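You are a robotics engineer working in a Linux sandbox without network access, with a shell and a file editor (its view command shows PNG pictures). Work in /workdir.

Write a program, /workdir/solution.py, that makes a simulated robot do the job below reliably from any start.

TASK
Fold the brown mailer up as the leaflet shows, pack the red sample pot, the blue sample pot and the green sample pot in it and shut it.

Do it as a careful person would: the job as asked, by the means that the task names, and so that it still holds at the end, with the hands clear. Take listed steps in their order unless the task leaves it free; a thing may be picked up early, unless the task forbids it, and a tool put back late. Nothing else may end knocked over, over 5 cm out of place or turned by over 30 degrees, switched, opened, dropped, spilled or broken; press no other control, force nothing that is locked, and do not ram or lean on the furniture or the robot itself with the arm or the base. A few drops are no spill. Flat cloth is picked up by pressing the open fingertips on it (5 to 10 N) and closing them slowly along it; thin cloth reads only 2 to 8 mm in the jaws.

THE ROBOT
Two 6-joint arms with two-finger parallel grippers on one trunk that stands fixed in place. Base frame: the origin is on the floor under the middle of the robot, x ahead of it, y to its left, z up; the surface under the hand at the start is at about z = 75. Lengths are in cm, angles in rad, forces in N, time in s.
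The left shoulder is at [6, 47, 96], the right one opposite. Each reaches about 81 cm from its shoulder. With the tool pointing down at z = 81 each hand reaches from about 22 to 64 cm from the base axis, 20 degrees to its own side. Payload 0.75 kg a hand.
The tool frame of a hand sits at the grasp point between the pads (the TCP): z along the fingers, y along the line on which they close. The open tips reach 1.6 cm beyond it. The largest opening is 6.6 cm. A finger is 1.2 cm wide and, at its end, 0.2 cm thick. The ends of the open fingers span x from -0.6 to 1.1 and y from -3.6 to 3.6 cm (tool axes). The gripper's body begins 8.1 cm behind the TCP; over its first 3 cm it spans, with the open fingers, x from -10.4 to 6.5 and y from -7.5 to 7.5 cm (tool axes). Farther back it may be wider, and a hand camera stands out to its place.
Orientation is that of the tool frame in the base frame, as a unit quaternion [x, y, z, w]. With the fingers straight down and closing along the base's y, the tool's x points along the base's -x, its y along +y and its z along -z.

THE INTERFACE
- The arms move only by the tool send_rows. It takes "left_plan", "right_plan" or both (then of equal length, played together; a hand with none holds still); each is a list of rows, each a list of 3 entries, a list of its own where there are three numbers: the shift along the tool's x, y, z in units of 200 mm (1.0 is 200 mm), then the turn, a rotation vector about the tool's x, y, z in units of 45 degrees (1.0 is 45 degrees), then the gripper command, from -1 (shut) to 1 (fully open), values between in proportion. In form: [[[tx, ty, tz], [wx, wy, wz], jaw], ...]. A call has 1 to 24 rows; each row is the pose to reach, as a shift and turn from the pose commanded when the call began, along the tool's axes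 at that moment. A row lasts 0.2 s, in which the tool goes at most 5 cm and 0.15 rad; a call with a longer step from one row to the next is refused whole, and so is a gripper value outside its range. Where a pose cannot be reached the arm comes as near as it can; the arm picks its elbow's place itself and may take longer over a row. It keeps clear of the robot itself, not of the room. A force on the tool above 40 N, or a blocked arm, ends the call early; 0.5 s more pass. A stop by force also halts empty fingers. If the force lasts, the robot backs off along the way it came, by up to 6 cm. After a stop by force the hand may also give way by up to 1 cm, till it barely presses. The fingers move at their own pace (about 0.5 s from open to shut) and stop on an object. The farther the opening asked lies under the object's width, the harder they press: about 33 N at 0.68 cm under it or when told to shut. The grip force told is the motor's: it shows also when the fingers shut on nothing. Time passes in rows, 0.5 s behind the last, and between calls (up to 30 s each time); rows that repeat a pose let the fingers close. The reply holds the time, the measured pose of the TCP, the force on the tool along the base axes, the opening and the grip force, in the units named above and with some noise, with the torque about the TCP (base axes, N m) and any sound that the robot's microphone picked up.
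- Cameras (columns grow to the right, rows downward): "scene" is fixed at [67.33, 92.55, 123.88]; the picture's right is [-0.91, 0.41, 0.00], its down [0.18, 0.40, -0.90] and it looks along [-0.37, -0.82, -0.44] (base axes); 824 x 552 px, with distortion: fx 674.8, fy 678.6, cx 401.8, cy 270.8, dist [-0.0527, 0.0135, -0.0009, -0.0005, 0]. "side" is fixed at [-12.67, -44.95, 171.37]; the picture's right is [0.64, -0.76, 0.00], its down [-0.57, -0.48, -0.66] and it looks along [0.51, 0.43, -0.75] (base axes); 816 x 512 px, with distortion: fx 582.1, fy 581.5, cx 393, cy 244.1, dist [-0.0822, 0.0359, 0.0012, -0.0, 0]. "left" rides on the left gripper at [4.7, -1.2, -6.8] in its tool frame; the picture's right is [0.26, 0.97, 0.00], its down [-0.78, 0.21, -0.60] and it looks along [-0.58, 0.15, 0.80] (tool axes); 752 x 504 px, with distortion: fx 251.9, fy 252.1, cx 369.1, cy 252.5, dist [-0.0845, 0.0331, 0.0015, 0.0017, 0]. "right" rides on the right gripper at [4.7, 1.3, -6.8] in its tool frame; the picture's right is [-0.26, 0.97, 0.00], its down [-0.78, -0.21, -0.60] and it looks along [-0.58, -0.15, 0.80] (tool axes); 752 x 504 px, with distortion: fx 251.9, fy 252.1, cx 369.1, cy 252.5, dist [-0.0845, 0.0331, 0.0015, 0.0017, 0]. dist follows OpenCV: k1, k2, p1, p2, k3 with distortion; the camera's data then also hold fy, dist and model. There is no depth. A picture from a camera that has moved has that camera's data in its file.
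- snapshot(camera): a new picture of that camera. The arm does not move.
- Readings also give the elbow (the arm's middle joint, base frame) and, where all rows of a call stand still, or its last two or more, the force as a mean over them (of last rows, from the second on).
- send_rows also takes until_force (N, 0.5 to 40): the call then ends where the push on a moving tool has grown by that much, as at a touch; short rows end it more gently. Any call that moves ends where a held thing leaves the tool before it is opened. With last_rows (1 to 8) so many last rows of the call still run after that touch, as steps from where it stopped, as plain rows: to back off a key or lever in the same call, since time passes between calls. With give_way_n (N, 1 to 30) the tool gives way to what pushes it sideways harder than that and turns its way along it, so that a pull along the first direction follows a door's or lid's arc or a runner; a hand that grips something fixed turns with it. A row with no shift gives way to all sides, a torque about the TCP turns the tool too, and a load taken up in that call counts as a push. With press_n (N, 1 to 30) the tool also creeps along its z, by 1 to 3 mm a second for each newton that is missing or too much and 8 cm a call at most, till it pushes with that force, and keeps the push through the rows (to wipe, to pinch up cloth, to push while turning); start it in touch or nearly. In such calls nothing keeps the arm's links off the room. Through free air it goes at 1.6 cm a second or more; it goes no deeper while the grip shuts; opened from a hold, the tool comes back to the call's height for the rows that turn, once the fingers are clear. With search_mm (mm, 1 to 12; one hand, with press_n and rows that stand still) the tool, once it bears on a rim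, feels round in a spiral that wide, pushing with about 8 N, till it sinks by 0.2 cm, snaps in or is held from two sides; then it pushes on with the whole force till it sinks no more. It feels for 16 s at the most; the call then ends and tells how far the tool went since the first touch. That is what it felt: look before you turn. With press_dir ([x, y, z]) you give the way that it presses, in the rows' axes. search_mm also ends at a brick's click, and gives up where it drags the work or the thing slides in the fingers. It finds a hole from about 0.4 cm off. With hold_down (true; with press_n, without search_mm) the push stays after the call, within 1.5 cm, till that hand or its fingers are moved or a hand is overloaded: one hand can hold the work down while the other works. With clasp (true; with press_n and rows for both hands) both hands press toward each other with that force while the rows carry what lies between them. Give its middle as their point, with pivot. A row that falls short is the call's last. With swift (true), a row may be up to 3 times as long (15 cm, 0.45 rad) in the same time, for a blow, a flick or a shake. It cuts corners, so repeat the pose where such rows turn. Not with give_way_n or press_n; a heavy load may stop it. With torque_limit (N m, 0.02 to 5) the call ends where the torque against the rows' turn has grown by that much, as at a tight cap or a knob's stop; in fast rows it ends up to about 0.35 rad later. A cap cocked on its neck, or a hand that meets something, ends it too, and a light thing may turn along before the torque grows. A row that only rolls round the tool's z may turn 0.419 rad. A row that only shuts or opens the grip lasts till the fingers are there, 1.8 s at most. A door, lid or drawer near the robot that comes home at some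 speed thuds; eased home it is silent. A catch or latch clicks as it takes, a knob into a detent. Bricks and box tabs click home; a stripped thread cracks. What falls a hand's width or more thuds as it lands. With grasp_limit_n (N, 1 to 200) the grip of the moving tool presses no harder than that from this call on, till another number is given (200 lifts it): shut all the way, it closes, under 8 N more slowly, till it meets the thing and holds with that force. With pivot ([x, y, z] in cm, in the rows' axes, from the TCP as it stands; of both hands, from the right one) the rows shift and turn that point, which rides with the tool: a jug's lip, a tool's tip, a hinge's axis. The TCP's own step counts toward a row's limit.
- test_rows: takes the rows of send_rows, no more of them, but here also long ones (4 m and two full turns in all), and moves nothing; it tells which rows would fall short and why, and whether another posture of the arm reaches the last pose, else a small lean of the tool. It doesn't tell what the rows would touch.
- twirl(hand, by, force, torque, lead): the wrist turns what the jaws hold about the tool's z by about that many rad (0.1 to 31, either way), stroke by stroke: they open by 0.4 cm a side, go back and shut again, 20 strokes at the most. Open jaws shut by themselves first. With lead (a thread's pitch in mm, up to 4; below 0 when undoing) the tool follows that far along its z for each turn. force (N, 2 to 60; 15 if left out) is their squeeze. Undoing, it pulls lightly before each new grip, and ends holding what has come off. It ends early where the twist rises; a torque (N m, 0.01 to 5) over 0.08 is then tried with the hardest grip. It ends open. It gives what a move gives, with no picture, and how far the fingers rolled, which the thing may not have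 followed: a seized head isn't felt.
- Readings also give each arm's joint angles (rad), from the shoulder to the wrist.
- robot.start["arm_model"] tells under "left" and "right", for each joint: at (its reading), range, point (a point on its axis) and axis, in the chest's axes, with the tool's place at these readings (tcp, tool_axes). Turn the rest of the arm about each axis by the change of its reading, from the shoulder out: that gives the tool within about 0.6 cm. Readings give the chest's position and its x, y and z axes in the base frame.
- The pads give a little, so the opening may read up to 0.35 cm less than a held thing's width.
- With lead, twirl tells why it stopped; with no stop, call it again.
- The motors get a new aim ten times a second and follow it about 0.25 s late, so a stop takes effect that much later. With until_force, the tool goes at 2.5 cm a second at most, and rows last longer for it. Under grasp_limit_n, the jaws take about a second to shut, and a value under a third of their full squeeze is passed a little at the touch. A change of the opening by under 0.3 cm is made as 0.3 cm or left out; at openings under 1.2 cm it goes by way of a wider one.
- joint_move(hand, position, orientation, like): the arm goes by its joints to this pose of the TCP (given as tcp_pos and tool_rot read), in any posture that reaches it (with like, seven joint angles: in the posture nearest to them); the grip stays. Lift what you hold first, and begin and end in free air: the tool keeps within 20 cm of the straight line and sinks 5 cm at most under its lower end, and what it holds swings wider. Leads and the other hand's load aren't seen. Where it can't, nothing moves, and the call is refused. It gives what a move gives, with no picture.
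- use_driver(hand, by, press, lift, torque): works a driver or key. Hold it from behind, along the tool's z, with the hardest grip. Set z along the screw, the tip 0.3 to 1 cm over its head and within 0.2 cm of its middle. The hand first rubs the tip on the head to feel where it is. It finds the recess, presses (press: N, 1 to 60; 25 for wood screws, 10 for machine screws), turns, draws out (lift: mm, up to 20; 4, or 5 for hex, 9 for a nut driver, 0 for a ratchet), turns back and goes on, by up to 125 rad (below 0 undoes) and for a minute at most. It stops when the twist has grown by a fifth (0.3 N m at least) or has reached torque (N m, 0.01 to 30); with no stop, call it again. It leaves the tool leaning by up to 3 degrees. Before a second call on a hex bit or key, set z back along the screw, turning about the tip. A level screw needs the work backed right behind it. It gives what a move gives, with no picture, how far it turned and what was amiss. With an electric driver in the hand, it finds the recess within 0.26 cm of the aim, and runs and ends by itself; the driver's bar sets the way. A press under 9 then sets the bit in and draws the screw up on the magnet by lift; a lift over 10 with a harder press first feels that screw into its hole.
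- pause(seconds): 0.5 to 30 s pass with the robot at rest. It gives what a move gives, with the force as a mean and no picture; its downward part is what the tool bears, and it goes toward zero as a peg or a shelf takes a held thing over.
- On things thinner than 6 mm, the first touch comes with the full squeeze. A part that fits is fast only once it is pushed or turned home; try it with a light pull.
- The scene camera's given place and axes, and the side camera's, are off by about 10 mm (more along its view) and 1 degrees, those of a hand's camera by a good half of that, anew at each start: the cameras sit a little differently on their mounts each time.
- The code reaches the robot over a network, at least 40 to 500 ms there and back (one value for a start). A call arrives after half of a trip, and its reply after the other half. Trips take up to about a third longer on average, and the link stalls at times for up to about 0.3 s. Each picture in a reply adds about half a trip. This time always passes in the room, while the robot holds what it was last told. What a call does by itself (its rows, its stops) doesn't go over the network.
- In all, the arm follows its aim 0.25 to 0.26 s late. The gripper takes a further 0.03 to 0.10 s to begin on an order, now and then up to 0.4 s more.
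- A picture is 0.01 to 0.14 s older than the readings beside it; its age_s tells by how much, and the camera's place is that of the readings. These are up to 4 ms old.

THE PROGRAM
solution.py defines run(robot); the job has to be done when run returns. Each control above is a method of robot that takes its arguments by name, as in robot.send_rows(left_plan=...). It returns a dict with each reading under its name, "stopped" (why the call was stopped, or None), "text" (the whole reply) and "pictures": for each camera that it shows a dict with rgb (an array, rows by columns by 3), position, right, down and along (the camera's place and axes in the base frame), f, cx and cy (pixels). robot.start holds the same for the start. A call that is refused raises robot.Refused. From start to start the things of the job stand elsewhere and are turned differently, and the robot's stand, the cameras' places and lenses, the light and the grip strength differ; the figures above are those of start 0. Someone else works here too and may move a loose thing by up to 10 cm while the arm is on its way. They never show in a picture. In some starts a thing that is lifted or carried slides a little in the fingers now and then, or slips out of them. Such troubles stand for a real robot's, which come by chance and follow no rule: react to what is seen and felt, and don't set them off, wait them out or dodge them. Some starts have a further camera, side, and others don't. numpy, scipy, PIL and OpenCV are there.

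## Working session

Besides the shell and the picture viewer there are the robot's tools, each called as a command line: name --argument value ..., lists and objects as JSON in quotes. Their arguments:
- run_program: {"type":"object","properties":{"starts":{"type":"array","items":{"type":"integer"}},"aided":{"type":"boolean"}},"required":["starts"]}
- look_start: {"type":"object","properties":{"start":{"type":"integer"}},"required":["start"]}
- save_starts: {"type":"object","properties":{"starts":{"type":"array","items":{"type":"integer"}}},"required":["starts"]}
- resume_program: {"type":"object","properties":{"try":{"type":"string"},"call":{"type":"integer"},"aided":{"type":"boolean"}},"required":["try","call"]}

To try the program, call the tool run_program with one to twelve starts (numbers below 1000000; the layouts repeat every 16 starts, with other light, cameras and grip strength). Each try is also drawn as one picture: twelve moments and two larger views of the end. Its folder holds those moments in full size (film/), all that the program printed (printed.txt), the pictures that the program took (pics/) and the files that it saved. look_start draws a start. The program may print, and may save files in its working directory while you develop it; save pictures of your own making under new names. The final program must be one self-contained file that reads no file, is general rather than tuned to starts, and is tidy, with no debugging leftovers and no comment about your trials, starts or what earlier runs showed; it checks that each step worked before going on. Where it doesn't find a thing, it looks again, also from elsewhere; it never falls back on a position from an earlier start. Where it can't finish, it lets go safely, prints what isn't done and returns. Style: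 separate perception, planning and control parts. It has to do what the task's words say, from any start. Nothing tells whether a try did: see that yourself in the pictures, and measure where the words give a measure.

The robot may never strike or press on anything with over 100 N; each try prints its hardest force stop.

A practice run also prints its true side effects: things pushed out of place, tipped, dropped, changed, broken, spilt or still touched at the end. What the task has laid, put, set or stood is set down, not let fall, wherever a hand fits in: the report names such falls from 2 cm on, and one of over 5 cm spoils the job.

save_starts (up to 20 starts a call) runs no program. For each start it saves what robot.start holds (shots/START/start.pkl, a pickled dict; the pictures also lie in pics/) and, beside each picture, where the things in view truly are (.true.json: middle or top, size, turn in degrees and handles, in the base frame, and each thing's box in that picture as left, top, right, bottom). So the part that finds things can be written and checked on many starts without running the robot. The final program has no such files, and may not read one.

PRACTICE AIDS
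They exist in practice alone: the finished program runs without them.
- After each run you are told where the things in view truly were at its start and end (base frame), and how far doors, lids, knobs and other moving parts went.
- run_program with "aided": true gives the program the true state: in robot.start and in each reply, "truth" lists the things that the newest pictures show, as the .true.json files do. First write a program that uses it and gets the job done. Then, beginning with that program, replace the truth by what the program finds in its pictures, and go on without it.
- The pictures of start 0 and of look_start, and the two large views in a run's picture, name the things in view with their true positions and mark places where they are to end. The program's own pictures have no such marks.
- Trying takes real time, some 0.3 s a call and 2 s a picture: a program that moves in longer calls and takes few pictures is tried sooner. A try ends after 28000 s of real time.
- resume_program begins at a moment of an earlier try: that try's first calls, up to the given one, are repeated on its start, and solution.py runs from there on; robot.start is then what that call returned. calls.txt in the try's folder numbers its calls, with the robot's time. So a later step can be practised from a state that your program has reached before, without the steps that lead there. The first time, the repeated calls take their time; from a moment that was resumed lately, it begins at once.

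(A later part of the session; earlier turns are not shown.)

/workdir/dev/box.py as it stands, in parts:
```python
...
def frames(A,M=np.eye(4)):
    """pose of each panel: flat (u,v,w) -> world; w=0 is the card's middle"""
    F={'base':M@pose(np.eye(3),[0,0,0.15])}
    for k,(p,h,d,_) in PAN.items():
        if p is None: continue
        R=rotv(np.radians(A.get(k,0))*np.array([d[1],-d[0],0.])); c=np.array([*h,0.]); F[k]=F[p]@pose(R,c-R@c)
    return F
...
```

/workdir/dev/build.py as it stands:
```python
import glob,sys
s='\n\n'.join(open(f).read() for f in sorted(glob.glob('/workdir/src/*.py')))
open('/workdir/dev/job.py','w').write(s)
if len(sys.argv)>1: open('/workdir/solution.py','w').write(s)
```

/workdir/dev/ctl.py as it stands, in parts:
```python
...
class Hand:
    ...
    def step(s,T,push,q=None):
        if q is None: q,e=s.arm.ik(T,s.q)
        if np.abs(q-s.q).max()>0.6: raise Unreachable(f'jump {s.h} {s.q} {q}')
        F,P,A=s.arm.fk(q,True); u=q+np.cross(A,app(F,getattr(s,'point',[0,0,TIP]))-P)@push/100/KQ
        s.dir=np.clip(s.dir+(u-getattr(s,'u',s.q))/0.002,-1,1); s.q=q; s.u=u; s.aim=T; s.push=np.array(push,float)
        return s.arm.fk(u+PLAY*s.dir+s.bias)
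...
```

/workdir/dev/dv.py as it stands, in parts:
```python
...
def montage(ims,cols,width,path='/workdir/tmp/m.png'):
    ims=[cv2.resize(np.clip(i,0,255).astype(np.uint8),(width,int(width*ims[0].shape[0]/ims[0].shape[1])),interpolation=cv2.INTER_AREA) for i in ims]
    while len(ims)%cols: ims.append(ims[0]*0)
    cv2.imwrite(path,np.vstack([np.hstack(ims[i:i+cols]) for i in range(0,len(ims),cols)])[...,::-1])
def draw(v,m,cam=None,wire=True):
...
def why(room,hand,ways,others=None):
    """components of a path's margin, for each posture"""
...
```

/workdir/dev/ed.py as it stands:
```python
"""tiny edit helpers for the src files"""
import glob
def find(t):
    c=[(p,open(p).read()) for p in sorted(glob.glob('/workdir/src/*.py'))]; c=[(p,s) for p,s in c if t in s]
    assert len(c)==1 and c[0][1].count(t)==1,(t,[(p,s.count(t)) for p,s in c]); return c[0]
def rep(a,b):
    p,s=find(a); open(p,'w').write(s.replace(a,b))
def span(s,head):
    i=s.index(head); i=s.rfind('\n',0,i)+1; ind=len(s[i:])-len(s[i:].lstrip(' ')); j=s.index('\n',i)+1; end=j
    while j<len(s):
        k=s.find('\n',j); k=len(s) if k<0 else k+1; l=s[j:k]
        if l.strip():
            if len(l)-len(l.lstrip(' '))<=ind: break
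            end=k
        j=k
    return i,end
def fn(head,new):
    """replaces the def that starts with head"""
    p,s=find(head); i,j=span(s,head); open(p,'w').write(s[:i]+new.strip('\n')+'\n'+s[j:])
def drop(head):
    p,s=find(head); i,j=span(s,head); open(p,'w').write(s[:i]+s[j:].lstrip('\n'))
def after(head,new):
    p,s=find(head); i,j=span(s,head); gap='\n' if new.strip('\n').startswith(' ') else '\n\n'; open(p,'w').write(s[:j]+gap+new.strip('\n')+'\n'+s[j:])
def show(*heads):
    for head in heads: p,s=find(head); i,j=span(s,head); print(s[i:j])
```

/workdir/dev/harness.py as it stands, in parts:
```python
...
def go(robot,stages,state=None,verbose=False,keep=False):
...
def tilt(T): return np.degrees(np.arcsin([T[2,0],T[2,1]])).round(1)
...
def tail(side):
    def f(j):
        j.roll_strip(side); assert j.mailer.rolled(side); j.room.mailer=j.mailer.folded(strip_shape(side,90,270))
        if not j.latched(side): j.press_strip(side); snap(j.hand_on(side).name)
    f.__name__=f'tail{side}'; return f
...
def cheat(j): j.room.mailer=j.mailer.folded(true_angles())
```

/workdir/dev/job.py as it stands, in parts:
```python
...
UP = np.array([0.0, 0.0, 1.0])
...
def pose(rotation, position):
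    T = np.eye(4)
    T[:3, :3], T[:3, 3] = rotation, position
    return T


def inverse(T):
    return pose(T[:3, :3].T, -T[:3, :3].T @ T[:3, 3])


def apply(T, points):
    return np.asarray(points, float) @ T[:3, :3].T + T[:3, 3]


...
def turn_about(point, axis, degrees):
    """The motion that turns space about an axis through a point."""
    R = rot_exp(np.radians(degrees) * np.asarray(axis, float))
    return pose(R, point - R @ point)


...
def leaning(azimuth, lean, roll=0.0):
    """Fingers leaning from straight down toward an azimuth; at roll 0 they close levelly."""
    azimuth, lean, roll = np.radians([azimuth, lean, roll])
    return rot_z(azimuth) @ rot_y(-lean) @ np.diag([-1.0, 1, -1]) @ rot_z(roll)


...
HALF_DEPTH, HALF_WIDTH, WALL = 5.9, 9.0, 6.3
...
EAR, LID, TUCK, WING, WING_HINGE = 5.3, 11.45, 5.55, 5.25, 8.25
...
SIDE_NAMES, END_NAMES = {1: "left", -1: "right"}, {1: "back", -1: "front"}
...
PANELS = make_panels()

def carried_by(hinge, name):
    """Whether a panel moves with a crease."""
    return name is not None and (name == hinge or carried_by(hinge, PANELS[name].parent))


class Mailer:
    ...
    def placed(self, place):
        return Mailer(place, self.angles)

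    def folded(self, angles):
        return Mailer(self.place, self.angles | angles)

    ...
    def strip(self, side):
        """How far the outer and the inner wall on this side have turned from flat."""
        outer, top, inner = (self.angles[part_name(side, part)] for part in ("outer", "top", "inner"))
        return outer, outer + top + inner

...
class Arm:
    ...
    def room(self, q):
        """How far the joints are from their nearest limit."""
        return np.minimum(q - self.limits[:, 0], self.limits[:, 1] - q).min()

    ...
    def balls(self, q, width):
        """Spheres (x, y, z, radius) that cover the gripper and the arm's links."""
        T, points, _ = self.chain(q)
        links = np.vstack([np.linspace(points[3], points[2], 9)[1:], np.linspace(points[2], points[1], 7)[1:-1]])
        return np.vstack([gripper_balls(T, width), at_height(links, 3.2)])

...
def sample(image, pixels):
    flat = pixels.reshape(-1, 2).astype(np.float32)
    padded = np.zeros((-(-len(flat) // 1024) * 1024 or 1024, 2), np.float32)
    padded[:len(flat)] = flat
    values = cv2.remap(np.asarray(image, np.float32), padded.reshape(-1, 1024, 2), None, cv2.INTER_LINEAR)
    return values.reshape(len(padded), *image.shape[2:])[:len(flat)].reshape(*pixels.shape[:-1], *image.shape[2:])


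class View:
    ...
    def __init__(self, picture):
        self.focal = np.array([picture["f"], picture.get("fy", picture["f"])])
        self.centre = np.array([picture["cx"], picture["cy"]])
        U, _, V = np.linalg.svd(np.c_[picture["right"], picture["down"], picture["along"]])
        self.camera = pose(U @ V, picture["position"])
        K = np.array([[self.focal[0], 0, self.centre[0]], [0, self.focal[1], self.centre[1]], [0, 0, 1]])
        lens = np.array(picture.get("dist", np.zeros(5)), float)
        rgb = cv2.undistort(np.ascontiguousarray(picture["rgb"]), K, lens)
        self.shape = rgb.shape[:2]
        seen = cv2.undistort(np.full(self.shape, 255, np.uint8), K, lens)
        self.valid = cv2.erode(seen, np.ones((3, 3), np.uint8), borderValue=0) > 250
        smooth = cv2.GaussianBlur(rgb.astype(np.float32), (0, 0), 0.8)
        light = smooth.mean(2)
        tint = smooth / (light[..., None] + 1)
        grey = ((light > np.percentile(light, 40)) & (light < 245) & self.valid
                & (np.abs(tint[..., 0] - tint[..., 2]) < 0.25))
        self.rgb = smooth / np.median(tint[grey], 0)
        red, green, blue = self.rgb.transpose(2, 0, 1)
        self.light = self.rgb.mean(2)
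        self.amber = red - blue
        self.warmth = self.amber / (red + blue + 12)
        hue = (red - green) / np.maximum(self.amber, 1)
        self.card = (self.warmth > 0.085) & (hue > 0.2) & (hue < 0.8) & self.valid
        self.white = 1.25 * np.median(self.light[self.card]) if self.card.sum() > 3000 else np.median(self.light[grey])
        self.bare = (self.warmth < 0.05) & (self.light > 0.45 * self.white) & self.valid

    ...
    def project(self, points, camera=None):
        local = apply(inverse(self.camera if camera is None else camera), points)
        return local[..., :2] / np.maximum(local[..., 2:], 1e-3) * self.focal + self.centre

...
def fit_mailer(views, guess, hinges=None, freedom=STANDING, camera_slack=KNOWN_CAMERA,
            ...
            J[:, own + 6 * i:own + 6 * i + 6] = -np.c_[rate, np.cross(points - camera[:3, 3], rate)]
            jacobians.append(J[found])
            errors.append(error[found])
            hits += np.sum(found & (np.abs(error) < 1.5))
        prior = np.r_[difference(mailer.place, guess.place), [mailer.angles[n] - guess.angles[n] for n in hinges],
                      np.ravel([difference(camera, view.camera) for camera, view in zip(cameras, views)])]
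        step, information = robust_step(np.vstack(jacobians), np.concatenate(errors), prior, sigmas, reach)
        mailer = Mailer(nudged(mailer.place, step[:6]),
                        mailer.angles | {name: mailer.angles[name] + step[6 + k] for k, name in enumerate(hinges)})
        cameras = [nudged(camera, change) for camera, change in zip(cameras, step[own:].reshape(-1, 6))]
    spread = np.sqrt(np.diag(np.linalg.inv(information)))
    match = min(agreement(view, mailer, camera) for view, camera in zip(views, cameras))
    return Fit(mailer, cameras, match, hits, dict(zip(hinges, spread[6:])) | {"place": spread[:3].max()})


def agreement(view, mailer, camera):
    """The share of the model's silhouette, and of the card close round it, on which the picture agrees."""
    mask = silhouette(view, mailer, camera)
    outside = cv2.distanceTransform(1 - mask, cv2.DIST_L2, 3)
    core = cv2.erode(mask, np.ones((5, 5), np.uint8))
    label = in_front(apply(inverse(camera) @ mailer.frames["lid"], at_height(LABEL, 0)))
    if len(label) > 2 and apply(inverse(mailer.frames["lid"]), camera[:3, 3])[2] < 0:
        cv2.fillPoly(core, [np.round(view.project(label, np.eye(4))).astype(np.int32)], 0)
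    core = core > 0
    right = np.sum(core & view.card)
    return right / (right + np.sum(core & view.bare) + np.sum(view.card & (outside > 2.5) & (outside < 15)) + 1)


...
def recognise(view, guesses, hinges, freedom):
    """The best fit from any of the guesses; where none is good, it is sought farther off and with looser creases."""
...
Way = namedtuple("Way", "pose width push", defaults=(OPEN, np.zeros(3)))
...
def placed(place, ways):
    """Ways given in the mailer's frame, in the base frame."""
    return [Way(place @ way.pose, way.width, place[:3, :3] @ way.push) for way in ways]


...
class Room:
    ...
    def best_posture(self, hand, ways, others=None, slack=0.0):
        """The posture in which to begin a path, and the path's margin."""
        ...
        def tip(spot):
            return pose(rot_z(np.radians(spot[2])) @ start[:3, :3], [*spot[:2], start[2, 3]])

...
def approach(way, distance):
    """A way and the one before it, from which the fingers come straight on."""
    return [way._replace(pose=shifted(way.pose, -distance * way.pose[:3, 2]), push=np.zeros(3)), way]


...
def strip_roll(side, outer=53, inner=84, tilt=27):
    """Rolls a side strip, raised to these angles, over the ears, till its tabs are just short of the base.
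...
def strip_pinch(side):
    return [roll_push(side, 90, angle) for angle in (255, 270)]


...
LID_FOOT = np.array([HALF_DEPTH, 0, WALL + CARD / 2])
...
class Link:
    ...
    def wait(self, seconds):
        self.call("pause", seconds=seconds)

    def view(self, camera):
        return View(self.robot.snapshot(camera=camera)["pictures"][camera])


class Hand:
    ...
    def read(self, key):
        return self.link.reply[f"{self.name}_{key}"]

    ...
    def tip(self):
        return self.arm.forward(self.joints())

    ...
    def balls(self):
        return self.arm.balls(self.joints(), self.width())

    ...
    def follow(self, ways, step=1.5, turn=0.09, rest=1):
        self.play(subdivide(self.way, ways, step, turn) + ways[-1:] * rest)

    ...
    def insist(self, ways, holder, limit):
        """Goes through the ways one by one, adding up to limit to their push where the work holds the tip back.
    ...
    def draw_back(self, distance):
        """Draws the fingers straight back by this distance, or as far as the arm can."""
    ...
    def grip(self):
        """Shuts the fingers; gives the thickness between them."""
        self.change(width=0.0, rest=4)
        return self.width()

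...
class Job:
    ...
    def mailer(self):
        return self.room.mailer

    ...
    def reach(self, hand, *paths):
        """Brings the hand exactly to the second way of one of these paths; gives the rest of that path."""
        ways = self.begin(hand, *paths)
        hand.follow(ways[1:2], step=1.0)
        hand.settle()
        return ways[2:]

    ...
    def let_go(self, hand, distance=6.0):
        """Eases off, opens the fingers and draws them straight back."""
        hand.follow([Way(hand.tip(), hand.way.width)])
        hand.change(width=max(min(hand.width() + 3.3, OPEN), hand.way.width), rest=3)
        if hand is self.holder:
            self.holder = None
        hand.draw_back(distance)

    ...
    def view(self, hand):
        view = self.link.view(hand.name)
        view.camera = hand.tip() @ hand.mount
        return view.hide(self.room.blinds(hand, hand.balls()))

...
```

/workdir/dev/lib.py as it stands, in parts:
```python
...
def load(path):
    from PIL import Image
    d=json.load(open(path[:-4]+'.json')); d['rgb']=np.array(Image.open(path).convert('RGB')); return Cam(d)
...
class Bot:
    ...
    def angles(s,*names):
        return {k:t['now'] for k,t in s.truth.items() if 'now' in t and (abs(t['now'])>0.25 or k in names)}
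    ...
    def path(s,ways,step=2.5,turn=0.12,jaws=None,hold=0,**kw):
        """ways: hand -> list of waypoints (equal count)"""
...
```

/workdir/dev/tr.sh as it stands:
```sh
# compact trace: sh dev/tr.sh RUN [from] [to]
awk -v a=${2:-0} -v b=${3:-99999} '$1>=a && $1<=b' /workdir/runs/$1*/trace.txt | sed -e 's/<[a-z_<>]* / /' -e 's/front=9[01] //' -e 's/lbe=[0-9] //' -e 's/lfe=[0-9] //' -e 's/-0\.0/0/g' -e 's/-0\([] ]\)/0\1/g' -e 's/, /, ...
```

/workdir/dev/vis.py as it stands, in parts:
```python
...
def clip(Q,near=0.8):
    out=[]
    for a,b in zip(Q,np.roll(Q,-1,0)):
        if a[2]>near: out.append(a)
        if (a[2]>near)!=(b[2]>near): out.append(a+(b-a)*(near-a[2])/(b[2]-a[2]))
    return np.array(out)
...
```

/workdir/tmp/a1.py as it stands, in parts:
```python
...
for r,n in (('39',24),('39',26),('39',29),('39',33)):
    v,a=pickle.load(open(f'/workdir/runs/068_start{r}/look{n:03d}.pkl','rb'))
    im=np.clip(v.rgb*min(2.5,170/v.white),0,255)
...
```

```bash
cd /workdir && cat > tmp/e1.py <<'E'
import sys; sys.path.insert(0,'/workdir/dev')
from ed import *
fn('def lid_hold(','''
def lid_hold(side, lean=75, height=6.0):
    """The hand on this side takes the upright lid between its fingers, past the flat wing."""
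    return approach(Way(pose(leaning(-90 * side, lean), LID_FOOT + [0, side * (WING_HINGE - 1.5), height]), 4.0), 8.5)
''')
E
python3 tmp/e1.py && python3 dev/build.py && cat > solution.py <<'E'
import sys; sys.path.insert(0,'/workdir/dev')
from harness import *
def tiltback(j,goal=63):
    h=j.right; M=j.mailer.place; b=j.mailer.angles['back']
    hold=lid_hold(-1,75,9.0); ax=lambda a: turn_about(np.array([HALF_DEPTH,0,0.15]),[0,1,0],90-a)
    j.reach(h,placed(M@ax(b),hold)); h.grip()
    h.follow([Way(M@ax(a)@hold[-1].pose,0.0) for a in np.linspace(b,goal,4)],step=0.5); h.follow([Way(M@ax(goal+10)@hold[-1].pose,0.0)],step=0.5); j.let_go(h,8.5); cheat(j)
def abort(j):
    side=-1; h=j.right
    ways=j.reach(h,placed(j.mailer.place,strip_roll(side,*j.mailer.strip(side))+strip_pinch(side)))
    h.insist(ways[:-2],j.holder,4); j.link.wait(8); h.follow([Way(h.tip(),6.6)],rest=3); h.draw_back(8); j.link.wait(1); cheat(j)
def run(robot):
    go(robot,[cheat,tiltback,abort,tail(-1)],state='/workdir/runs/054_start3/s274.pkl',keep=True)
E
```

```text
(no output)
```

resume_program --try "054_start3" --call 274 --aided true

```text
start 3: the program ran to its end; ended at 569 s after 2 calls; force stops 0; side effects: mailer front is still touched; picture: runs/071_start3/film.png
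truly, at the start (base frame, cm): brown mailer middle [41.7, 22.1, 75.1], turned -90.0 degrees; red sample pot middle [27.2, -13.0, 77.2], turned -84.0 degrees; brown mailer inside top [42.1, 22.1, 75.3], turned -90.0 degrees; blue sample pot middle [34.6, -12.2, 77.2], turned -84.0 degrees; green sample pot middle [42.1, -11.4, 77.2], turned -84.0 degrees; sample board middle [34.6, -12.2, 75.2], turned -84.0 degrees; brown mailer front wall middle [32.7, 22.1, 75.1], turned to 0.0 degrees (shut 90.0, open 0.0); brown mailer left front ear middle [32.7, 33.7, 75.1], turned to -0.0 degrees (shut 90.0, open 0.0); brown mailer right inner wall middle [41.7, 2.7, 75.1], turned to 0.0 degrees (shut 90.0, open 0.0); brown mailer right front ear middle [32.8, 10.4, 75.1], turned to -0.0 degrees (shut 90.0, open 0.0); brown mailer left outer wall middle [41.6, 34.6, 75.1], turned to -0.0 degrees (shut 90.0, open 0.0); brown mailer right outer wall middle [41.7, 9.6, 75.1], turned to -0.0 degrees (shut 90.0, open 0.0); brown mailer right wall top middle [41.7, 6.1, 75.1], turned to 0.0 degrees (shut 90.0, open 0.0); brown mailer back wall middle [50.7, 22.1, 75.1], turned to -0.0 degrees (shut 90.0, open 0.0); brown mailer left wall top middle [41.6, 38.1, 75.1], turned to 0.0 degrees (shut 90.0, open 0.0); old toothbrush middle [48.0, -31.0, 75.8], turned -86.0 degrees
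truly, at the end (base frame, cm): brown mailer middle [34.6, 14.1, 76.5], turned -91.0 degrees; red sample pot middle [27.2, -13.0, 77.2], turned -84.0 degrees; brown mailer inside top [35.0, 14.0, 76.7], turned -91.0 degrees; blue sample pot middle [34.6, -12.2, 77.2], turned -84.0 degrees; green sample pot middle [42.1, -11.4, 77.2], turned -84.0 degrees; brown mailer front wall middle [28.6, 13.7, 79.6], turned to 89.6 degrees (shut 90.0, open 0.0); brown mailer left front ear middle [29.1, 25.2, 81.2], turned to 5.5 degrees (shut 90.0, open 0.0); brown mailer left outer wall middle [34.8, 26.4, 78.4], turned to 0.6 degrees (shut 90.0, open 0.0); brown mailer back wall middle [40.9, 13.5, 79.6], turned to 81.7 degrees (shut 90.0, open 0.0); brown mailer right front ear middle [31.1, 5.0, 78.2], turned to 95.5 degrees (shut 90.0, open 0.0); brown mailer left wall top middle [34.8, 29.9, 78.9], turned to 1.2 degrees (shut 90.0, open 0.0); brown mailer left back ear middle [40.9, 25.0, 81.2], turned to 5.2 degrees (shut 90.0, open 0.0); brown mailer right inner wall middle [34.3, -0.7, 83.0], turned to 1.4 degrees (shut 90.0, open 0.0); brown mailer right lid wing middle [42.0, 1.8, 86.8], turned to 0.0 degrees (shut 90.0, open 0.0); brown mailer lid middle [42.1, 12.2, 88.3], turned to 0.1 degrees (shut 90.0, open 0.0); brown mailer right back ear middle [38.1, 4.9, 78.6], turned to 96.4 degrees (shut 90.0, open 0.0)
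truly, parts that move: brown mailer front wall turns from 90 (shut) to 0 (open) degrees: 0 at the start, 0 to 89.6 on the way, 89.6 at the end; brown mailer left front ear turns from 90 (shut) to 0 (open) degrees: -0 at the start, -0 to 5.5 on the way, 5.5 at the end; brown mailer right inner wall turns from 90 (shut) to 0 (open) degrees: 0 at the start, 0 to 1.4 on the way, 1.4 at the end; brown mailer right front ear turns from 90 (shut) to 0 (open) degrees: -0 at the start, -0 to 95.6 on the way, 95.5 at the end; brown mailer left outer wall turns from 90 (shut) to 0 (open) degrees: -0 at the start, -0 to 0.6 on the way, 0.6 at the end; brown mailer right outer wall turns from 90 (shut) to 0 (open) degrees: -0 at the start, -0 to -0 on the way, -0 at the end; brown mailer right wall top turns from 90 (shut) to 0 (open) degrees: 0 at the start, 0 to 0 on the way, 0 at the end; brown mailer back wall turns from 90 (shut) to 0 (open) degrees: -0 at the start, -0 to 81.7 on the way, 81.7 at the end
```

```bash
cd /workdir; sh dev/tr.sh 071 | cut -c1-150 | sed -e 's/\[3[0-9.]*,1[0-9.]*\] [-0-9.]* //' | awk 'NR<14 || NR>21'; grep -v "^  \[" runs/071*/log.txt | cut -c1-200; grep click runs/071*/log.txt
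```

```text
275  l [-5.8 3.1 3.6] e[0.1 0.1 0.1] p[0 0 0] w0.19 F33 | t8 back=82 rbe=96 rfe=96 ro=51 rt=33
== cheat done: call 275 t=568 cpu=0
FAILED <function tiltback at 0x7fc1ea23e840> Trouble('the right arm has no room for its path') ['reach:1688', 'begin:1681']
   TRUE [34.6, 14.1, 76.5] -1.0 tilt8 front=90 back=82 lbe=5 lfe=6 rbe=96 rfe=96 ro=51 rt=33
```

```bash
cd /workdir && python3 - <<'E'
import sys; sys.path.insert(0,'/workdir/dev')
from dv import *
j,n,t=pickle.load(open('/workdir/runs/054_start3/s274.pkl','rb'))
M=j.mailer.place; ax=lambda a: turn_about(np.array([HALF_DEPTH,0,0.15]),[0,1,0],90-a)
for v,lean,az,roll in ((6.75,75,90,0),(10.5,75,90,0),(10.5,85,90,0),(10.5,65,90,0),(10.5,75,75,0),(10.5,75,90,180),(10.5,30,90,0),(10.5,15,90,0)):
    hold=approach(Way(pose(leaning(az,lean,roll),LID_FOOT+[0,-v,8.5]),4.0),5)
    for goal in (63,96):
        w=placed(M@ax(82),hold)+[Way(M@ax(a)@hold[-1].pose,0.0) for a in np.linspace(82,goal,4)]
        print(v,lean,az,roll,goal,j.room.best_posture(j.right,w,j.left.balls())[1])
        if v<7: why(j.room,j.right,w,j.left.balls())
E
```

```text
6.75 75 90 0 63 1.9284355209419042
   right [ 0.6  0.7  1.7  1.9  1.1 -2.3] lim/sing/fixed/far/other [ 3.6  6.5  1.9 11.2 13.6] 
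   right [ 0.6  0.7  1.7 -1.2 -1.1  0.8] lim/sing/fixed/far/other [ 3.6  6.5  1.9 11.2 13.6] 
6.75 75 90 0 96 1.9284355209419042
   right [ 0.6  0.7  1.7  1.9  1.1 -2.3] lim/sing/fixed/far/other [ 5.4  6.2  1.9 16.7 12.6] 
   right [ 0.6  0.7  1.7 -1.2 -1.1  0.8] lim/sing/fixed/far/other [ 6.5  6.2  1.9 16.7 12.6] 
10.5 75 90 0 63 -0.5463902828124501
10.5 75 90 0 96 -0.5463902828124501
10.5 85 90 0 63 -0.4410354360851274
10.5 85 90 0 96 -0.4410354360851274
10.5 65 90 0 63 0.04363050619500575
10.5 65 90 0 96 0.04363050619500575
10.5 75 75 0 63 2.408770770303293
10.5 75 75 0 96 3.0305379997890003
10.5 75 90 180 63 -0.579902223529301
10.5 75 90 180 96 -0.579902223529301
10.5 30 90 0 63 -inf
10.5 30 90 0 96 2.2318414512834917
10.5 15 90 0 63 -inf
10.5 15 90 0 96 0.3661099358104103
```

```bash
cd /workdir && python3 - <<'E'
s=open('solution.py').read()
s=s.replace("hold=lid_hold(-1,75,9.0);","hold=approach(Way(pose(leaning(75,75),LID_FOOT+[0,-10,8.5]),3.0),5.5);")
s=s.replace("j.reach(h,placed(M@ax(b),hold)); h.grip()","j.reach(h,placed(M@ax(b),hold))")
s=s.replace("hold[-1].pose,0.0) for a in np.linspace(b,goal,4)],step=0.5); h.follow([Way(M@ax(goal+10)@hold[-1].pose,0.0)],step=0.5); j.let_go(h,8.5)","hold[-1].pose,3.0) for a in np.linspace(b,goal,4)],step=0.5); h.follow([Way(M@ax(goal+12)@hold[-1].pose,3.0)],step=0.5); h.draw_back(5.5)").replace("goal=63","goal=57")
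open('solution.py','w').write(s)
E
```

```text
(no output)
```

resume_program --try "054_start3" --call 274 --aided true

```text
start 3: the program ran to its end; ended at 663 s after 57 calls; force stops 1, the hardest at 40 N; side effects: mailer front is still touched; mailer right side is still touched; mailer right inner is still touched; picture: runs/072_start3/film.png
truly, at the start (base frame, cm): brown mailer middle [41.7, 22.1, 75.1], turned -90.0 degrees; red sample pot middle [27.2, -13.0, 77.2], turned -84.0 degrees; brown mailer inside top [42.1, 22.1, 75.3], turned -90.0 degrees; blue sample pot middle [34.6, -12.2, 77.2], turned -84.0 degrees; green sample pot middle [42.1, -11.4, 77.2], turned -84.0 degrees; sample board middle [34.6, -12.2, 75.2], turned -84.0 degrees; brown mailer front wall middle [32.7, 22.1, 75.1], turned to 0.0 degrees (shut 90.0, open 0.0); brown mailer left front ear middle [32.7, 33.7, 75.1], turned to -0.0 degrees (shut 90.0, open 0.0); brown mailer right inner wall middle [41.7, 2.7, 75.1], turned to 0.0 degrees (shut 90.0, open 0.0); brown mailer right front ear middle [32.8, 10.4, 75.1], turned to -0.0 degrees (shut 90.0, open 0.0); brown mailer left outer wall middle [41.6, 34.6, 75.1], turned to -0.0 degrees (shut 90.0, open 0.0); brown mailer right outer wall middle [41.7, 9.6, 75.1], turned to -0.0 degrees (shut 90.0, open 0.0); brown mailer right wall top middle [41.7, 6.1, 75.1], turned to 0.0 degrees (shut 90.0, open 0.0); brown mailer back wall middle [50.7, 22.1, 75.1], turned to -0.0 degrees (shut 90.0, open 0.0); brown mailer left wall top middle [41.6, 38.1, 75.1], turned to 0.0 degrees (shut 90.0, open 0.0); old toothbrush middle [48.0, -31.0, 75.8], turned -86.0 degrees
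truly, at the end (base frame, cm): brown mailer middle [34.7, 14.4, 76.1], turned -91.0 degrees; red sample pot middle [27.2, -13.0, 77.2], turned -84.0 degrees; brown mailer inside top [35.1, 14.3, 76.3], turned -91.0 degrees; blue sample pot middle [34.6, -12.2, 77.2], turned -84.0 degrees; green sample pot middle [42.1, -11.4, 77.2], turned -84.0 degrees; brown mailer right inner wall middle [34.6, 6.9, 81.6], turned to 90.8 degrees (shut 90.0, open 0.0); brown mailer right wall top middle [34.6, 3.8, 81.7], turned to 19.0 degrees (shut 90.0, open 0.0); brown mailer front wall middle [28.7, 14.1, 79.2], turned to 89.5 degrees (shut 90.0, open 0.0); brown mailer right outer wall middle [34.6, 4.4, 78.3], turned to 83.5 degrees (shut 90.0, open 0.0); brown mailer right front ear middle [31.3, 5.4, 78.2], turned to 95.5 degrees (shut 90.0, open 0.0); brown mailer right back ear middle [39.5, 7.5, 78.4], turned to 157.5 degrees (shut 90.0, open 0.0); brown mailer left front ear middle [29.1, 25.6, 80.3], turned to 5.4 degrees (shut 90.0, open 0.0); brown mailer right lid wing middle [40.6, 2.6, 87.1], turned to -1.5 degrees (shut 90.0, open 0.0); brown mailer left outer wall middle [34.8, 26.8, 77.4], turned to 0.4 degrees (shut 90.0, open 0.0); brown mailer back wall middle [40.6, 14.0, 79.2], turned to 90.0 degrees (shut 90.0, open 0.0); brown mailer lid middle [40.6, 13.1, 88.1], turned to -0.6 degrees (shut 90.0, open 0.0)
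truly, parts that move: brown mailer front wall turns from 90 (shut) to 0 (open) degrees: 0 at the start, 0 to 89.9 on the way, 89.5 at the end; brown mailer left front ear turns from 90 (shut) to 0 (open) degrees: -0 at the start, -0 to 5.5 on the way, 5.4 at the end; brown mailer right inner wall turns from 90 (shut) to 0 (open) degrees: 0 at the start, 0 to 108.5 on the way, 90.8 at the end; brown mailer right front ear turns from 90 (shut) to 0 (open) degrees: -0 at the start, -0 to 95.8 on the way, 95.5 at the end; brown mailer left outer wall turns from 90 (shut) to 0 (open) degrees: -0 at the start, -0 to 0.6 on the way, 0.4 at the end; brown mailer right outer wall turns from 90 (shut) to 0 (open) degrees: -0 at the start, -0 to 90.6 on the way, 83.5 at the end; brown mailer right wall top turns from 90 (shut) to 0 (open) degrees: 0 at the start, 0 to 56.5 on the way, 19 at the end; brown mailer back wall turns from 90 (shut) to 0 (open) degrees: -0 at the start, -0 to 91.8 on the way, 90 at the end
```

```bash
cd /workdir; sh dev/tr.sh 072 | cut -c1-150 | sed -e 's/\[3[0-9.]*,1[0-9.]*\] [-0-9.]* //' | awk 'NR<10 || NR>17'; grep -v "^  \[" runs/072*/log.txt | cut -c1-200; grep click runs/072*/log.txt
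```

```text
275  l [-5.8 3.1 3.6] e[0.1 0.1 0.1] p[0 0 0] w0.19 F33 | t8 back=82 rbe=96 rfe=96 ro=51 rt=33
276 travel r [-3.6 -10.1 21.0] e[0.1 0.1 0.2] p[0 0 0] w3.00 F0 | t8 back=82 rbe=96 rfe=96 ro=51 rt=33
279 reach r [7.8 -10.0 14.7] e[0.2 0.0 0.1] p[0 0 0] w3.00 F0 | t8 back=82 rbe=96 rfe=96 ro=51 rt=33
280 settle r [7.8 -10.1 14.6] e[0.2 0.1 0.2] p[0 0 0] w3.00 F0 | t8 back=82 rbe=96 rfe=96 ro=51 rt=33
281 settle r [8.0 -10.1 14.5] e[0.0 0.1 0.3] p[0 0 0] w3.00 F0 | t8 back=82 rbe=96 rfe=96 ro=51 rt=33
282 settle r [8.0 -10.0 14.7] e[0 0.0 0.1] p[0 0 0] w3.00 F0 | t8 back=82 rbe=96 rfe=96 ro=51 rt=33
283  r [13.9 -10.1 12.5] e[0.0 0.1 0.1] p[0 0 0] w3.00 F0 | t8 back=63 rbe=96 rfe=96 ro=51 rt=33
284  r [11.2 -10.0 13.6] e[0 0.0 0.4] p[0 0 0] w3.00 F0 | t8 back=66 rbe=96 rfe=96 ro=51 rt=33
285 draw_back r [10.5 -15.1 15.5] e[-0.1 0 0.3] p[0 0 0] w3.00 F0 | t8 back=67 rbe=96 rfe=96 ro=51 rt=33
297 insist r [0.5 -10.5 10.2] e[0.1 -0.1 0.0] p[0 1 0] w2.66 F0 | t7 back=67 rbe=96 rfe=96 ro=76 rt=38 ri=2
298 insist r [0.4 -9.2 9.9] e[0.2 -0.2 0.1] p[0 1 0] w3.36 F0 | t7 back=67 rbe=96 rfe=96 ro=84 rt=40 ri=3
299 insist r [0.3 -8.1 9.3] e[0.2 -0.1 0.2] p[0 1 0] w4.13 F0 | t7 back=67 rbe=97 rfe=96 ro=90 rt=46 ri=5
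300 insist r [0.3 -7.9 8.8] e[0.2 -0.1 0.1] p[0 1 0] w4.51 F0 | t7 back=68 rbe=99 rfe=96 ro=90 rt=53 ri=7
301 insist r [0.4 -7.4 8.0] e[0.1 -0.3 0] p[0 1 -1] w5.16 F0 | t7 back=68 rbe=100 rfe=96 ro=91 rt=56 ri=18
302 insist r [0.4 -7.3 7.1] e[0.1 -0.2 -0.2] p[0 0 -1] w5.47 F0 | t7 back=68 rbe=99 rfe=96 ro=90 rt=52 ri=38
303 insist r [0.4 -7.4 6.0] e[0.2 -0.1 -0.1] p[0 0 -2] w5.47 F0 | t7 back=68 rbe=96 rfe=96 ro=91 rt=42 ri=64
304 insist r [0.5 -7.2 5.2] e[0.1 -0.3 -0.4] p[0 -1 -2] w4.68 F0 | t7 back=68 rbe=94 rfe=96 ro=90 rt=32 ri=86
305 insist r [0.7 -7.3 5.0] e[0.0 -0.4 -1.0] p[0 -2 -2] w4.06 F1 | t7 back=68 rbe=90 rfe=96 ro=89 rt=28 ri=95
306 insist r [0.8 -7.3 4.9] e[-0.2 -0.6 -1.6] p[1 -2 -4] w3.58 F29 | t7 front=89 back=68 rbe=89 rfe=96 ro=89 rt=22 ri=105
307  r [1.0 -7.3 5.0] e[-0.4 -0.7 -1.7] p[1 -2 -4] w3.48 F20 | t7 front=89 back=69 rbe=89 rfe=96 ro=89 rt=19 ri=108
308  r [1.1 -7.3 4.6] e[-0.1 0.0 0.4] p[0 0 0] w6.60 F0 | t7 front=89 back=69 rbe=89 rfe=96 ro=88 rt=30 ri=90
309 draw_back r [-1.8 -7.6 11.8] e[0 0.1 0.7] p[0 0 0] w6.60 F0 | t7 back=69 rbe=84 rfe=96 ro=52 rt=33 ri=64
310  r [-1.8 -7.6 11.9] e[0 0.1 0.6] p[0 0 0] w6.60 F0 | t7 back=69 rbe=84 rfe=96 ro=52 rt=33 ri=64
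311  r [-1.8 -7.6 11.9] e[0 0.1 0.6] p[0 0 0] w6.60 F0 | t7 back=69 rbe=84 rfe=96 ro=52 rt=33 ri=64
314 reach r [0.6 -10.1 6.0] e[0.0 -0.7 -1.2] p[0 0 0] w6.60 F0 | t7 front=89 back=70 rbe=106 rfe=96 ro=61 rt=38 ri=74
315 settle r [0.6 -10.1 5.9] e[0.0 -0.7 -1.1] p[0 0 0] w6.60 F0 | t7 front=89 back=70 rbe=106 rfe=96 ro=61 rt=38 ri=74
316 settle r [0.6 -10.0 5.9] e[0.0 -0.8 -1.0] p[0 0 0] w6.60 F0 | t7 front=89 back=70 rbe=108 rfe=96 ro=62 rt=38 ri=74
317 settle r [0.6 -10.1 5.8] e[0.0 -0.7 -1.0] p[0 0 0] w6.60 F0 | t7 front=89 back=70 rbe=109 rfe=96 ro=62 rt=38 ri=74
318 settle r [0.6 -10.0 5.8] e[0.0 -0.7 -1.0] p[0 0 0] w6.60 F0 | t7 front=89 back=70 rbe=109 rfe=96 ro=62 rt=37 ri=75
319 insist r [0.6 -9.0 5.5] e[0.0 -0.7 -0.7] p[0 2 0] w6.60 F1 | t7 front=89 back=75 rbe=131 rfe=96 ro=71 rt=36 ri=75
320 insist r [0.5 -8.8 5.4] e[0.1 -0.2 0] p[0 1 -1] w6.60 F0 | t7 front=89 back=77 rbe=138 rfe=96 ro=73 rt=36 ri=75
321 insist r [0.5 -8.4 5.2] e[0.1 0.2 0.6] p[0 1 -1] w6.60 F0 | t7 front=89 back=82 rbe=150 rfe=96 ro=76 rt=36 ri=75
322 insist r [0.5 -8.0 5.1] e[0.1 0.7 0.9] p[0 1 0] w6.60 F0 | t7 front=89 back=90 rbe=167 rfe=96 ro=80 rt=36 ri=75
323 insist r [0.7 -7.0 5.0] e[0 0.7 1.2] p[0 2 2] w6.60 F0 | t7 back=91 rbe=166 rfe=96 ro=80 rt=37 ri=75
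324 insist r [0.6 -7.0 5.3] e[0.0 0.3 1.0] p[0 2 3] w6.24 F2 | t7 back=88 rbe=161 rfe=96 ro=79 rt=37 ri=75
325 insist r [0.4 -7.2 5.7] e[0.2 0.0 0.7] p[0 2 2] w6.00 F9 | t7 back=88 rbe=161 rfe=96 ro=80 rt=24 ri=87
326 insist r [0.1 -7.5 6.1] e[0.3 -0.2 0.5] p[0 1 1] w5.57 F8 | t7 back=89 rbe=162 rfe=96 ro=81 rt=22 ri=89
327 insist r [0.1 -7.5 6.1] e[0.2 -0.3 -0.2] p[0 1 1] w5.57 F7 | t7 back=90 rbe=164 rfe=96 ro=81 rt=22 ri=88
328 insist r [0.4 -7.4 6.0] e[-0.1 -0.4 -1.1] p[0 0 1] w5.09 F9 | t6 back=92 rbe=166 rfe=96 ro=82 rt=12 ri=98
329 insist r [0.7 -7.2 6.1] e[-0.3 -0.5 -2.1] p[0 -1 -2] w4.63 F20 | t6 front=89 back=92 rbe=167 rfe=96 rw=-3 ro=84 ri=108
330 insist r [0.9 -7.3 5.9] e[-0.2 -0.6 -2.7] p[1 -1 -5] w5.50 F0 | t6 back=90 rbe=160 rfe=96 rw=-2 ro=81 rt=22 ri=88
== cheat done: call 275 t=568 cpu=0
== tiltback done: call 286 t=589 cpu=0
== abort done: call 311 t=636 cpu=0
FAILED <function tail.<locals>.f at 0x7fb849090ea0> Trouble('a move was stopped: stopped in row 2 (right hand): the force on the tool passed its limit at 40 N (the readings are from after the stop); t
   TRUE [34.7, 14.3, 76.1] -1.0 tilt6 front=90 back=90 lbe=5 lfe=5 rbe=158 rfe=96 rw=-2 ro=84 rt=19 ri=91
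```

```bash
cd /workdir && cat > dev/looks.py <<'E'
"""the saved looks with their truth"""
import sys,re; sys.path.insert(0,'/workdir/dev')
from dv import *
SHORT={(''.join(x[0] for x in k.split()) if ' ' in k else k):k for k in PANELS}
def parse(s): return {SHORT[k]:float(v) for k,v in re.findall(r'(\w+)=(-?\d+)',s) if k in SHORT}
def looks(pattern):
    out=[]
    for f in sorted(glob.glob(f'/workdir/runs/{pattern}/log.txt')):
        d=os.path.dirname(f)
        for l in open(f):
            m=re.search(r'look#(\d+) m=(\S+) e=(\d+) \[(.*?)\].*?\](.*)\| TRUE \[(.*?)\] (\S+) tilt(\S+)(.*)',l)
            if m and os.path.exists(p:=f'{d}/look{int(m[1]):03d}.pkl'):
                out.append(dict(name=f'{os.path.basename(d)}#{m[1]}',path=p,match=float(m[2]),fit=parse(m[5]),true=parse(m[9]),centre=eval(m[6]),heading=float(m[7]),tilt=float(m[8])))
    return out
def load(k):
    view,(guesses,hinges,freedom)=pickle.load(open(k['path'],'rb')); return view,guesses,hinges,freedom
def angs(A): return ' '.join(f'{s}={A[k]:.0f}' for s,k in SHORT.items() if abs(A.get(k,0))>1.4)
E
python3 - <<'E'
import sys; sys.path.insert(0,'/workdir/dev')
from looks import *
L=looks('068*'); print(len(L))
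for k in L:
    bad={n:(k['fit'].get(n,0),k['true'].get(n,0)) for n in PANELS if abs(k['fit'].get(n,0)-k['true'].get(n,0))>(9 if n in('front','back') else 24) and not n.endswith(('top','inner'))}
    if bad and k['match']>0.95: print(k['name'][9:],k['match'],bad)
E
```

```text
257
37#13 0.96 {'front': (-46.0, 89.0), 'right front ear': (18.0, -16.0)}
37#16 0.99 {'front': (-65.0, 89.0), 'right front ear': (13.0, -16.0)}
37#17 0.99 {'front': (-64.0, 89.0), 'right front ear': (13.0, -16.0)}
37#19 0.99 {'front': (-65.0, 89.0), 'right front ear': (13.0, -16.0)}
37#21 0.99 {'front': (-72.0, 89.0), 'right front ear': (13.0, -16.0)}
37#23 0.99 {'front': (-73.0, 89.0), 'right front ear': (13.0, -16.0)}
37#26 0.99 {'front': (-73.0, 89.0), 'right front ear': (13.0, -16.0)}
37#27 0.99 {'front': (-73.0, 89.0), 'right front ear': (13.0, -16.0)}
37#29 0.99 {'front': (-73.0, 89.0), 'right front ear': (13.0, -16.0)}
37#31 0.99 {'front': (-67.0, 89.0), 'right front ear': (13.0, -16.0)}
37#33 0.99 {'front': (-65.0, 89.0), 'right front ear': (13.0, -16.0)}
38#15 0.99 {'front': (-47.0, 89.0)}
38#19 0.99 {'front': (-41.0, 89.0)}
38#20 0.99 {'front': (-41.0, 89.0)}
38#22 0.97 {'front': (-41.0, 89.0), 'left front ear': (50.0, 6.0)}
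38#24 0.97 {'front': (-41.0, 89.0), 'left front ear': (50.0, 6.0)}
38#26 0.97 {'front': (-42.0, 89.0), 'left front ear': (50.0, 6.0)}
38#29 0.98 {'front': (-59.0, 89.0), 'left front ear': (50.0, 6.0)}
38#30 0.98 {'front': (-55.0, 89.0), 'left front ear': (50.0, 6.0)}
38#31 0.98 {'front': (-55.0, 89.0), 'left front ear': (50.0, 6.0)}
38#34 0.99 {'front': (-70.0, 89.0), 'left front ear': (48.0, 6.0)}
38#36 0.99 {'front': (-76.0, 89.0)}
38#37 0.97 {'front': (-101.0, 89.0)}
39#23 1.0 {'right back ear': (98.0, 67.0)}
39#24 1.0 {'right back ear': (98.0, 67.0)}
39#25 0.99 {'right back ear': (98.0, 67.0)}
39#27 1.0 {'right back ear': (98.0, 73.0)}
39#28 1.0 {'right back ear': (98.0, 73.0)}
42#15 0.99 {'right back ear': (96.0, 65.0)}
42#16 0.99 {'right back ear': (96.0, 65.0)}
42#17 1.0 {'right back ear': (96.0, 65.0)}
42#18 1.0 {'right back ear': (96.0, 65.0)}
42#25 0.99 {'right back ear': (96.0, 70.0)}
42#27 0.99 {'right back ear': (96.0, 70.0)}
42#28 0.99 {'right back ear': (96.0, 70.0)}
43#13 1.0 {'right back ear': (96.0, 68.0)}
43#14 1.0 {'right back ear': (96.0, 68.0)}
43#15 1.0 {'right back ear': (96.0, 68.0)}
43#16 1.0 {'right back ear': (96.0, 68.0)}
46#13 1.0 {'right back ear': (96.0, 67.0)}
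46#14 1.0 {'right back ear': (96.0, 66.0)}
46#15 0.99 {'right back ear': (96.0, 66.0)}
46#18 0.99 {'right outer': (49.0, 78.0)}
46#26 1.0 {'right outer': (50.0, 77.0)}
```

```bash
cd /workdir && cat > tmp/e1.py <<'E'
import sys; sys.path.insert(0,'/workdir/dev')
from ed import *
after('def agreement(','''
def free_edges():
    """For each panel: points on its cut edges, the edges' directions, and points a little inside of them."""
    outlines, edges = [np.float32(panel.corners) for panel in PANELS.values()], {}
    for name, panel in PANELS.items():
        points, along = panel.rim[::2] * [1, 1, 0], panel.along[::2]
        inward = np.cross(along, UP)
        inward *= np.sign(((panel.fill.mean(0) - points) * inward).sum(1, keepdims=True))
        free = [all(cv2.pointPolygonTest(outline, tuple(p[:2]), False) < 0 for outline in outlines)
                for p in points - 0.1 * inward]
        edges[name] = np.array([points, along, points + 0.4 * inward])[:, free]
    return edges


FREE_EDGES = free_edges()


def covered(mailer, eye, points):
    """Which points the mailer's own panels hide from the eye."""
    hidden = np.zeros(len(points), bool)
    for name, panel in PANELS.items():
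        local = apply(inverse(mailer.frames[name]), np.vstack([points, eye]))
        start, rays = local[:-1], local[-1] - local[:-1]
        behind = (start[:, 2] * local[-1, 2] < 0) & (np.abs(start[:, 2]) > 0.1)
        hits = start[behind, None, :2] - (start[behind, 2] / rays[behind, 2])[:, None, None] * rays[behind, None, :2]
        sides, to_hits = np.roll(panel.corners, -1, 0) - panel.corners, hits - panel.corners
        turns = sides[:, 0] * to_hits[..., 1] - sides[:, 1] * to_hits[..., 0]
        hidden[behind] |= (turns > 0).all(1) | (turns < 0).all(1)
    return hidden


def edge_support(view, mailer, camera, names):
    """How much of the named panels' cut edges (cm) the picture shows, less what it should show and doesn't."""
    points, along, inside = (np.vstack(parts) for parts in zip(*(
        (apply(T, edges[0]), edges[1] @ T[:3, :3].T, apply(T, edges[2]))
        for T, edges in ((mailer.frames[name], FREE_EDGES[name]) for name in names))))
    pixels, normals, size = view.normals(points, along, camera)
    line = pixels[:, None] + np.arange(-2, 3.0)[:, None] * normals[:, None]
    contrast = np.abs((sample(view.slope, line) * normals[:, None]).sum(2)) @ [0.4, 0.8, 1, 0.8, 0.4]
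    card, bare = (sample(image, view.project(inside, camera)) for image in (view.card, view.bare))
    length = 0.5 * size * apply(inverse(camera), points)[:, 2] / view.focal[0]
    support = np.clip(length, 0, 0.5) * (card * (np.minimum(contrast / 0.16, 1) - 0.5) - 0.5 * bare)
    return support[~covered(mailer, camera[:3, 3], points)].sum()
''')
rep('''        self.amber = red - blue
''','''        self.slope = np.stack(np.gradient(np.log(self.light + 10))[::-1], -1)
        self.amber = red - blue
''')
rep('''                        mailer.angles | {name: mailer.angles[name] + step[6 + k] for k, name in enumerate(hinges)})''',
'''                        mailer.angles | {name: np.clip(mailer.angles[name] + step[6 + k], *crease_range(name))
                                         for k, name in enumerate(hinges)})''')
after('def carried_by(','''
def crease_range(name):
    if name in END_NAMES.values() or name.endswith("outer"):
        return -3, 100
    return (-3, 110) if name.endswith(("top", "inner")) else (-30, 130)
''')
E
python3 tmp/e1.py; python3 dev/build.py; cat >> dev/looks.py <<'E'
_load=load
def load(k):
    r=_load(k); v=r[0]; v.slope=np.stack(np.gradient(np.log(v.light+10))[::-1],-1); return r
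def byname(n): return next(k for k in looks(n.split('_')[0]+'*') if k['name']==n)
E
python3 - <<'E'
import sys; sys.path.insert(0,'/workdir/dev')
from looks import *
ims=[]
for n,h in (('37#13','front'),('38#15','front'),('39#23','right back ear'),('42#15','right back ear'),('43#13','right back ear'),('33#16','right back ear'),('33#17','right front ear'),('32#13','right back ear')):
    k=byname('068_start'+n); v,g,hi,fr=load(k); f=recognise(v,g,hi,fr)
    t=time.time(); A=np.arange(0,121,5); names=[x for x in PANELS if carried_by(h,x)]
    s=np.array([edge_support(v,f.mailer.folded({h:a}),f.cameras[0],names) for a in A])
    print(n,'%.2f'%f.match,'fit',round(f.mailer.angles[h]),'true',k['true'][h],'best',A[s.argmax()],s.round(0).astype(int).tolist(),'%.2f'%(time.time()-t))
    ims.append(draw(v,f.mailer,f.cameras[0]))
montage(ims[:6],3,560)
E
```

```text
37#13 0.91 fit 90 true 89.0 best 90 [-8, -8, -8, -8, -8, -9, -8, -8, -7, -7, -6, -6, -6, -5, -5, -4, -4, -3, 17, 6, 1, 10, 10, 8, 8] 0.03
38#15 0.94 fit 0 true 89.0 best 110 [-15, -15, -15, -15, -15, -15, -14, -14, -14, -13, -13, -12, -12, -11, -11, -10, -8, -4, 14, 5, 4, 15, 15, 12, 9] 0.03
39#23 1.00 fit 98 true 67.0 best 70 [-7, -5, -5, -5, -4, -4, -3, -3, -3, -2, -1, 2, 4, 5, 5, 2, 1, 1, 0, 0, -1, -2, -2, -3, -3] 0.02
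42#15 0.99 fit 96 true 65.0 best 65 [-7, -6, -6, -5, -5, -4, -4, -3, -2, 0, 3, 2, 1, 5, 2, 0, 0, -1, -1, -2, -3, -4, -4, -4, -5] 0.02
43#13 1.00 fit 96 true 68.0 best 70 [-3, -3, -3, -2, -2, -2, -2, -2, -1, -1, 3, 1, 1, 3, 5, 1, -1, -2, -2, -2, -4, -4, -4, -4, -4] 0.03
33#16 1.00 fit 98 true 94.0 best 95 [-6, -5, -5, -5, -5, -4, -4, -3, -3, -3, -2, 0, -1, -1, -1, -1, -1, 0, 2, 4, 2, -1, -2, -3, -3] 0.03
33#17 1.00 fit 92 true 94.0 best 90 [-3, -3, -4, -5, -6, -5, -5, -5, -4, -4, -3, -3, -3, -2, -1, 0, 0, 2, 4, 1, -1, -2, -2, -2, -2] 0.03
32#13 1.00 fit 33 true 32.0 best 35 [-1, -1, -1, -1, -1, 0, 3, 3, 1, 0, 0, -2, -3, -3, -3, -3, -3, -4, -3, -3, -3, -4, -4, -5, -5] 0.03
```

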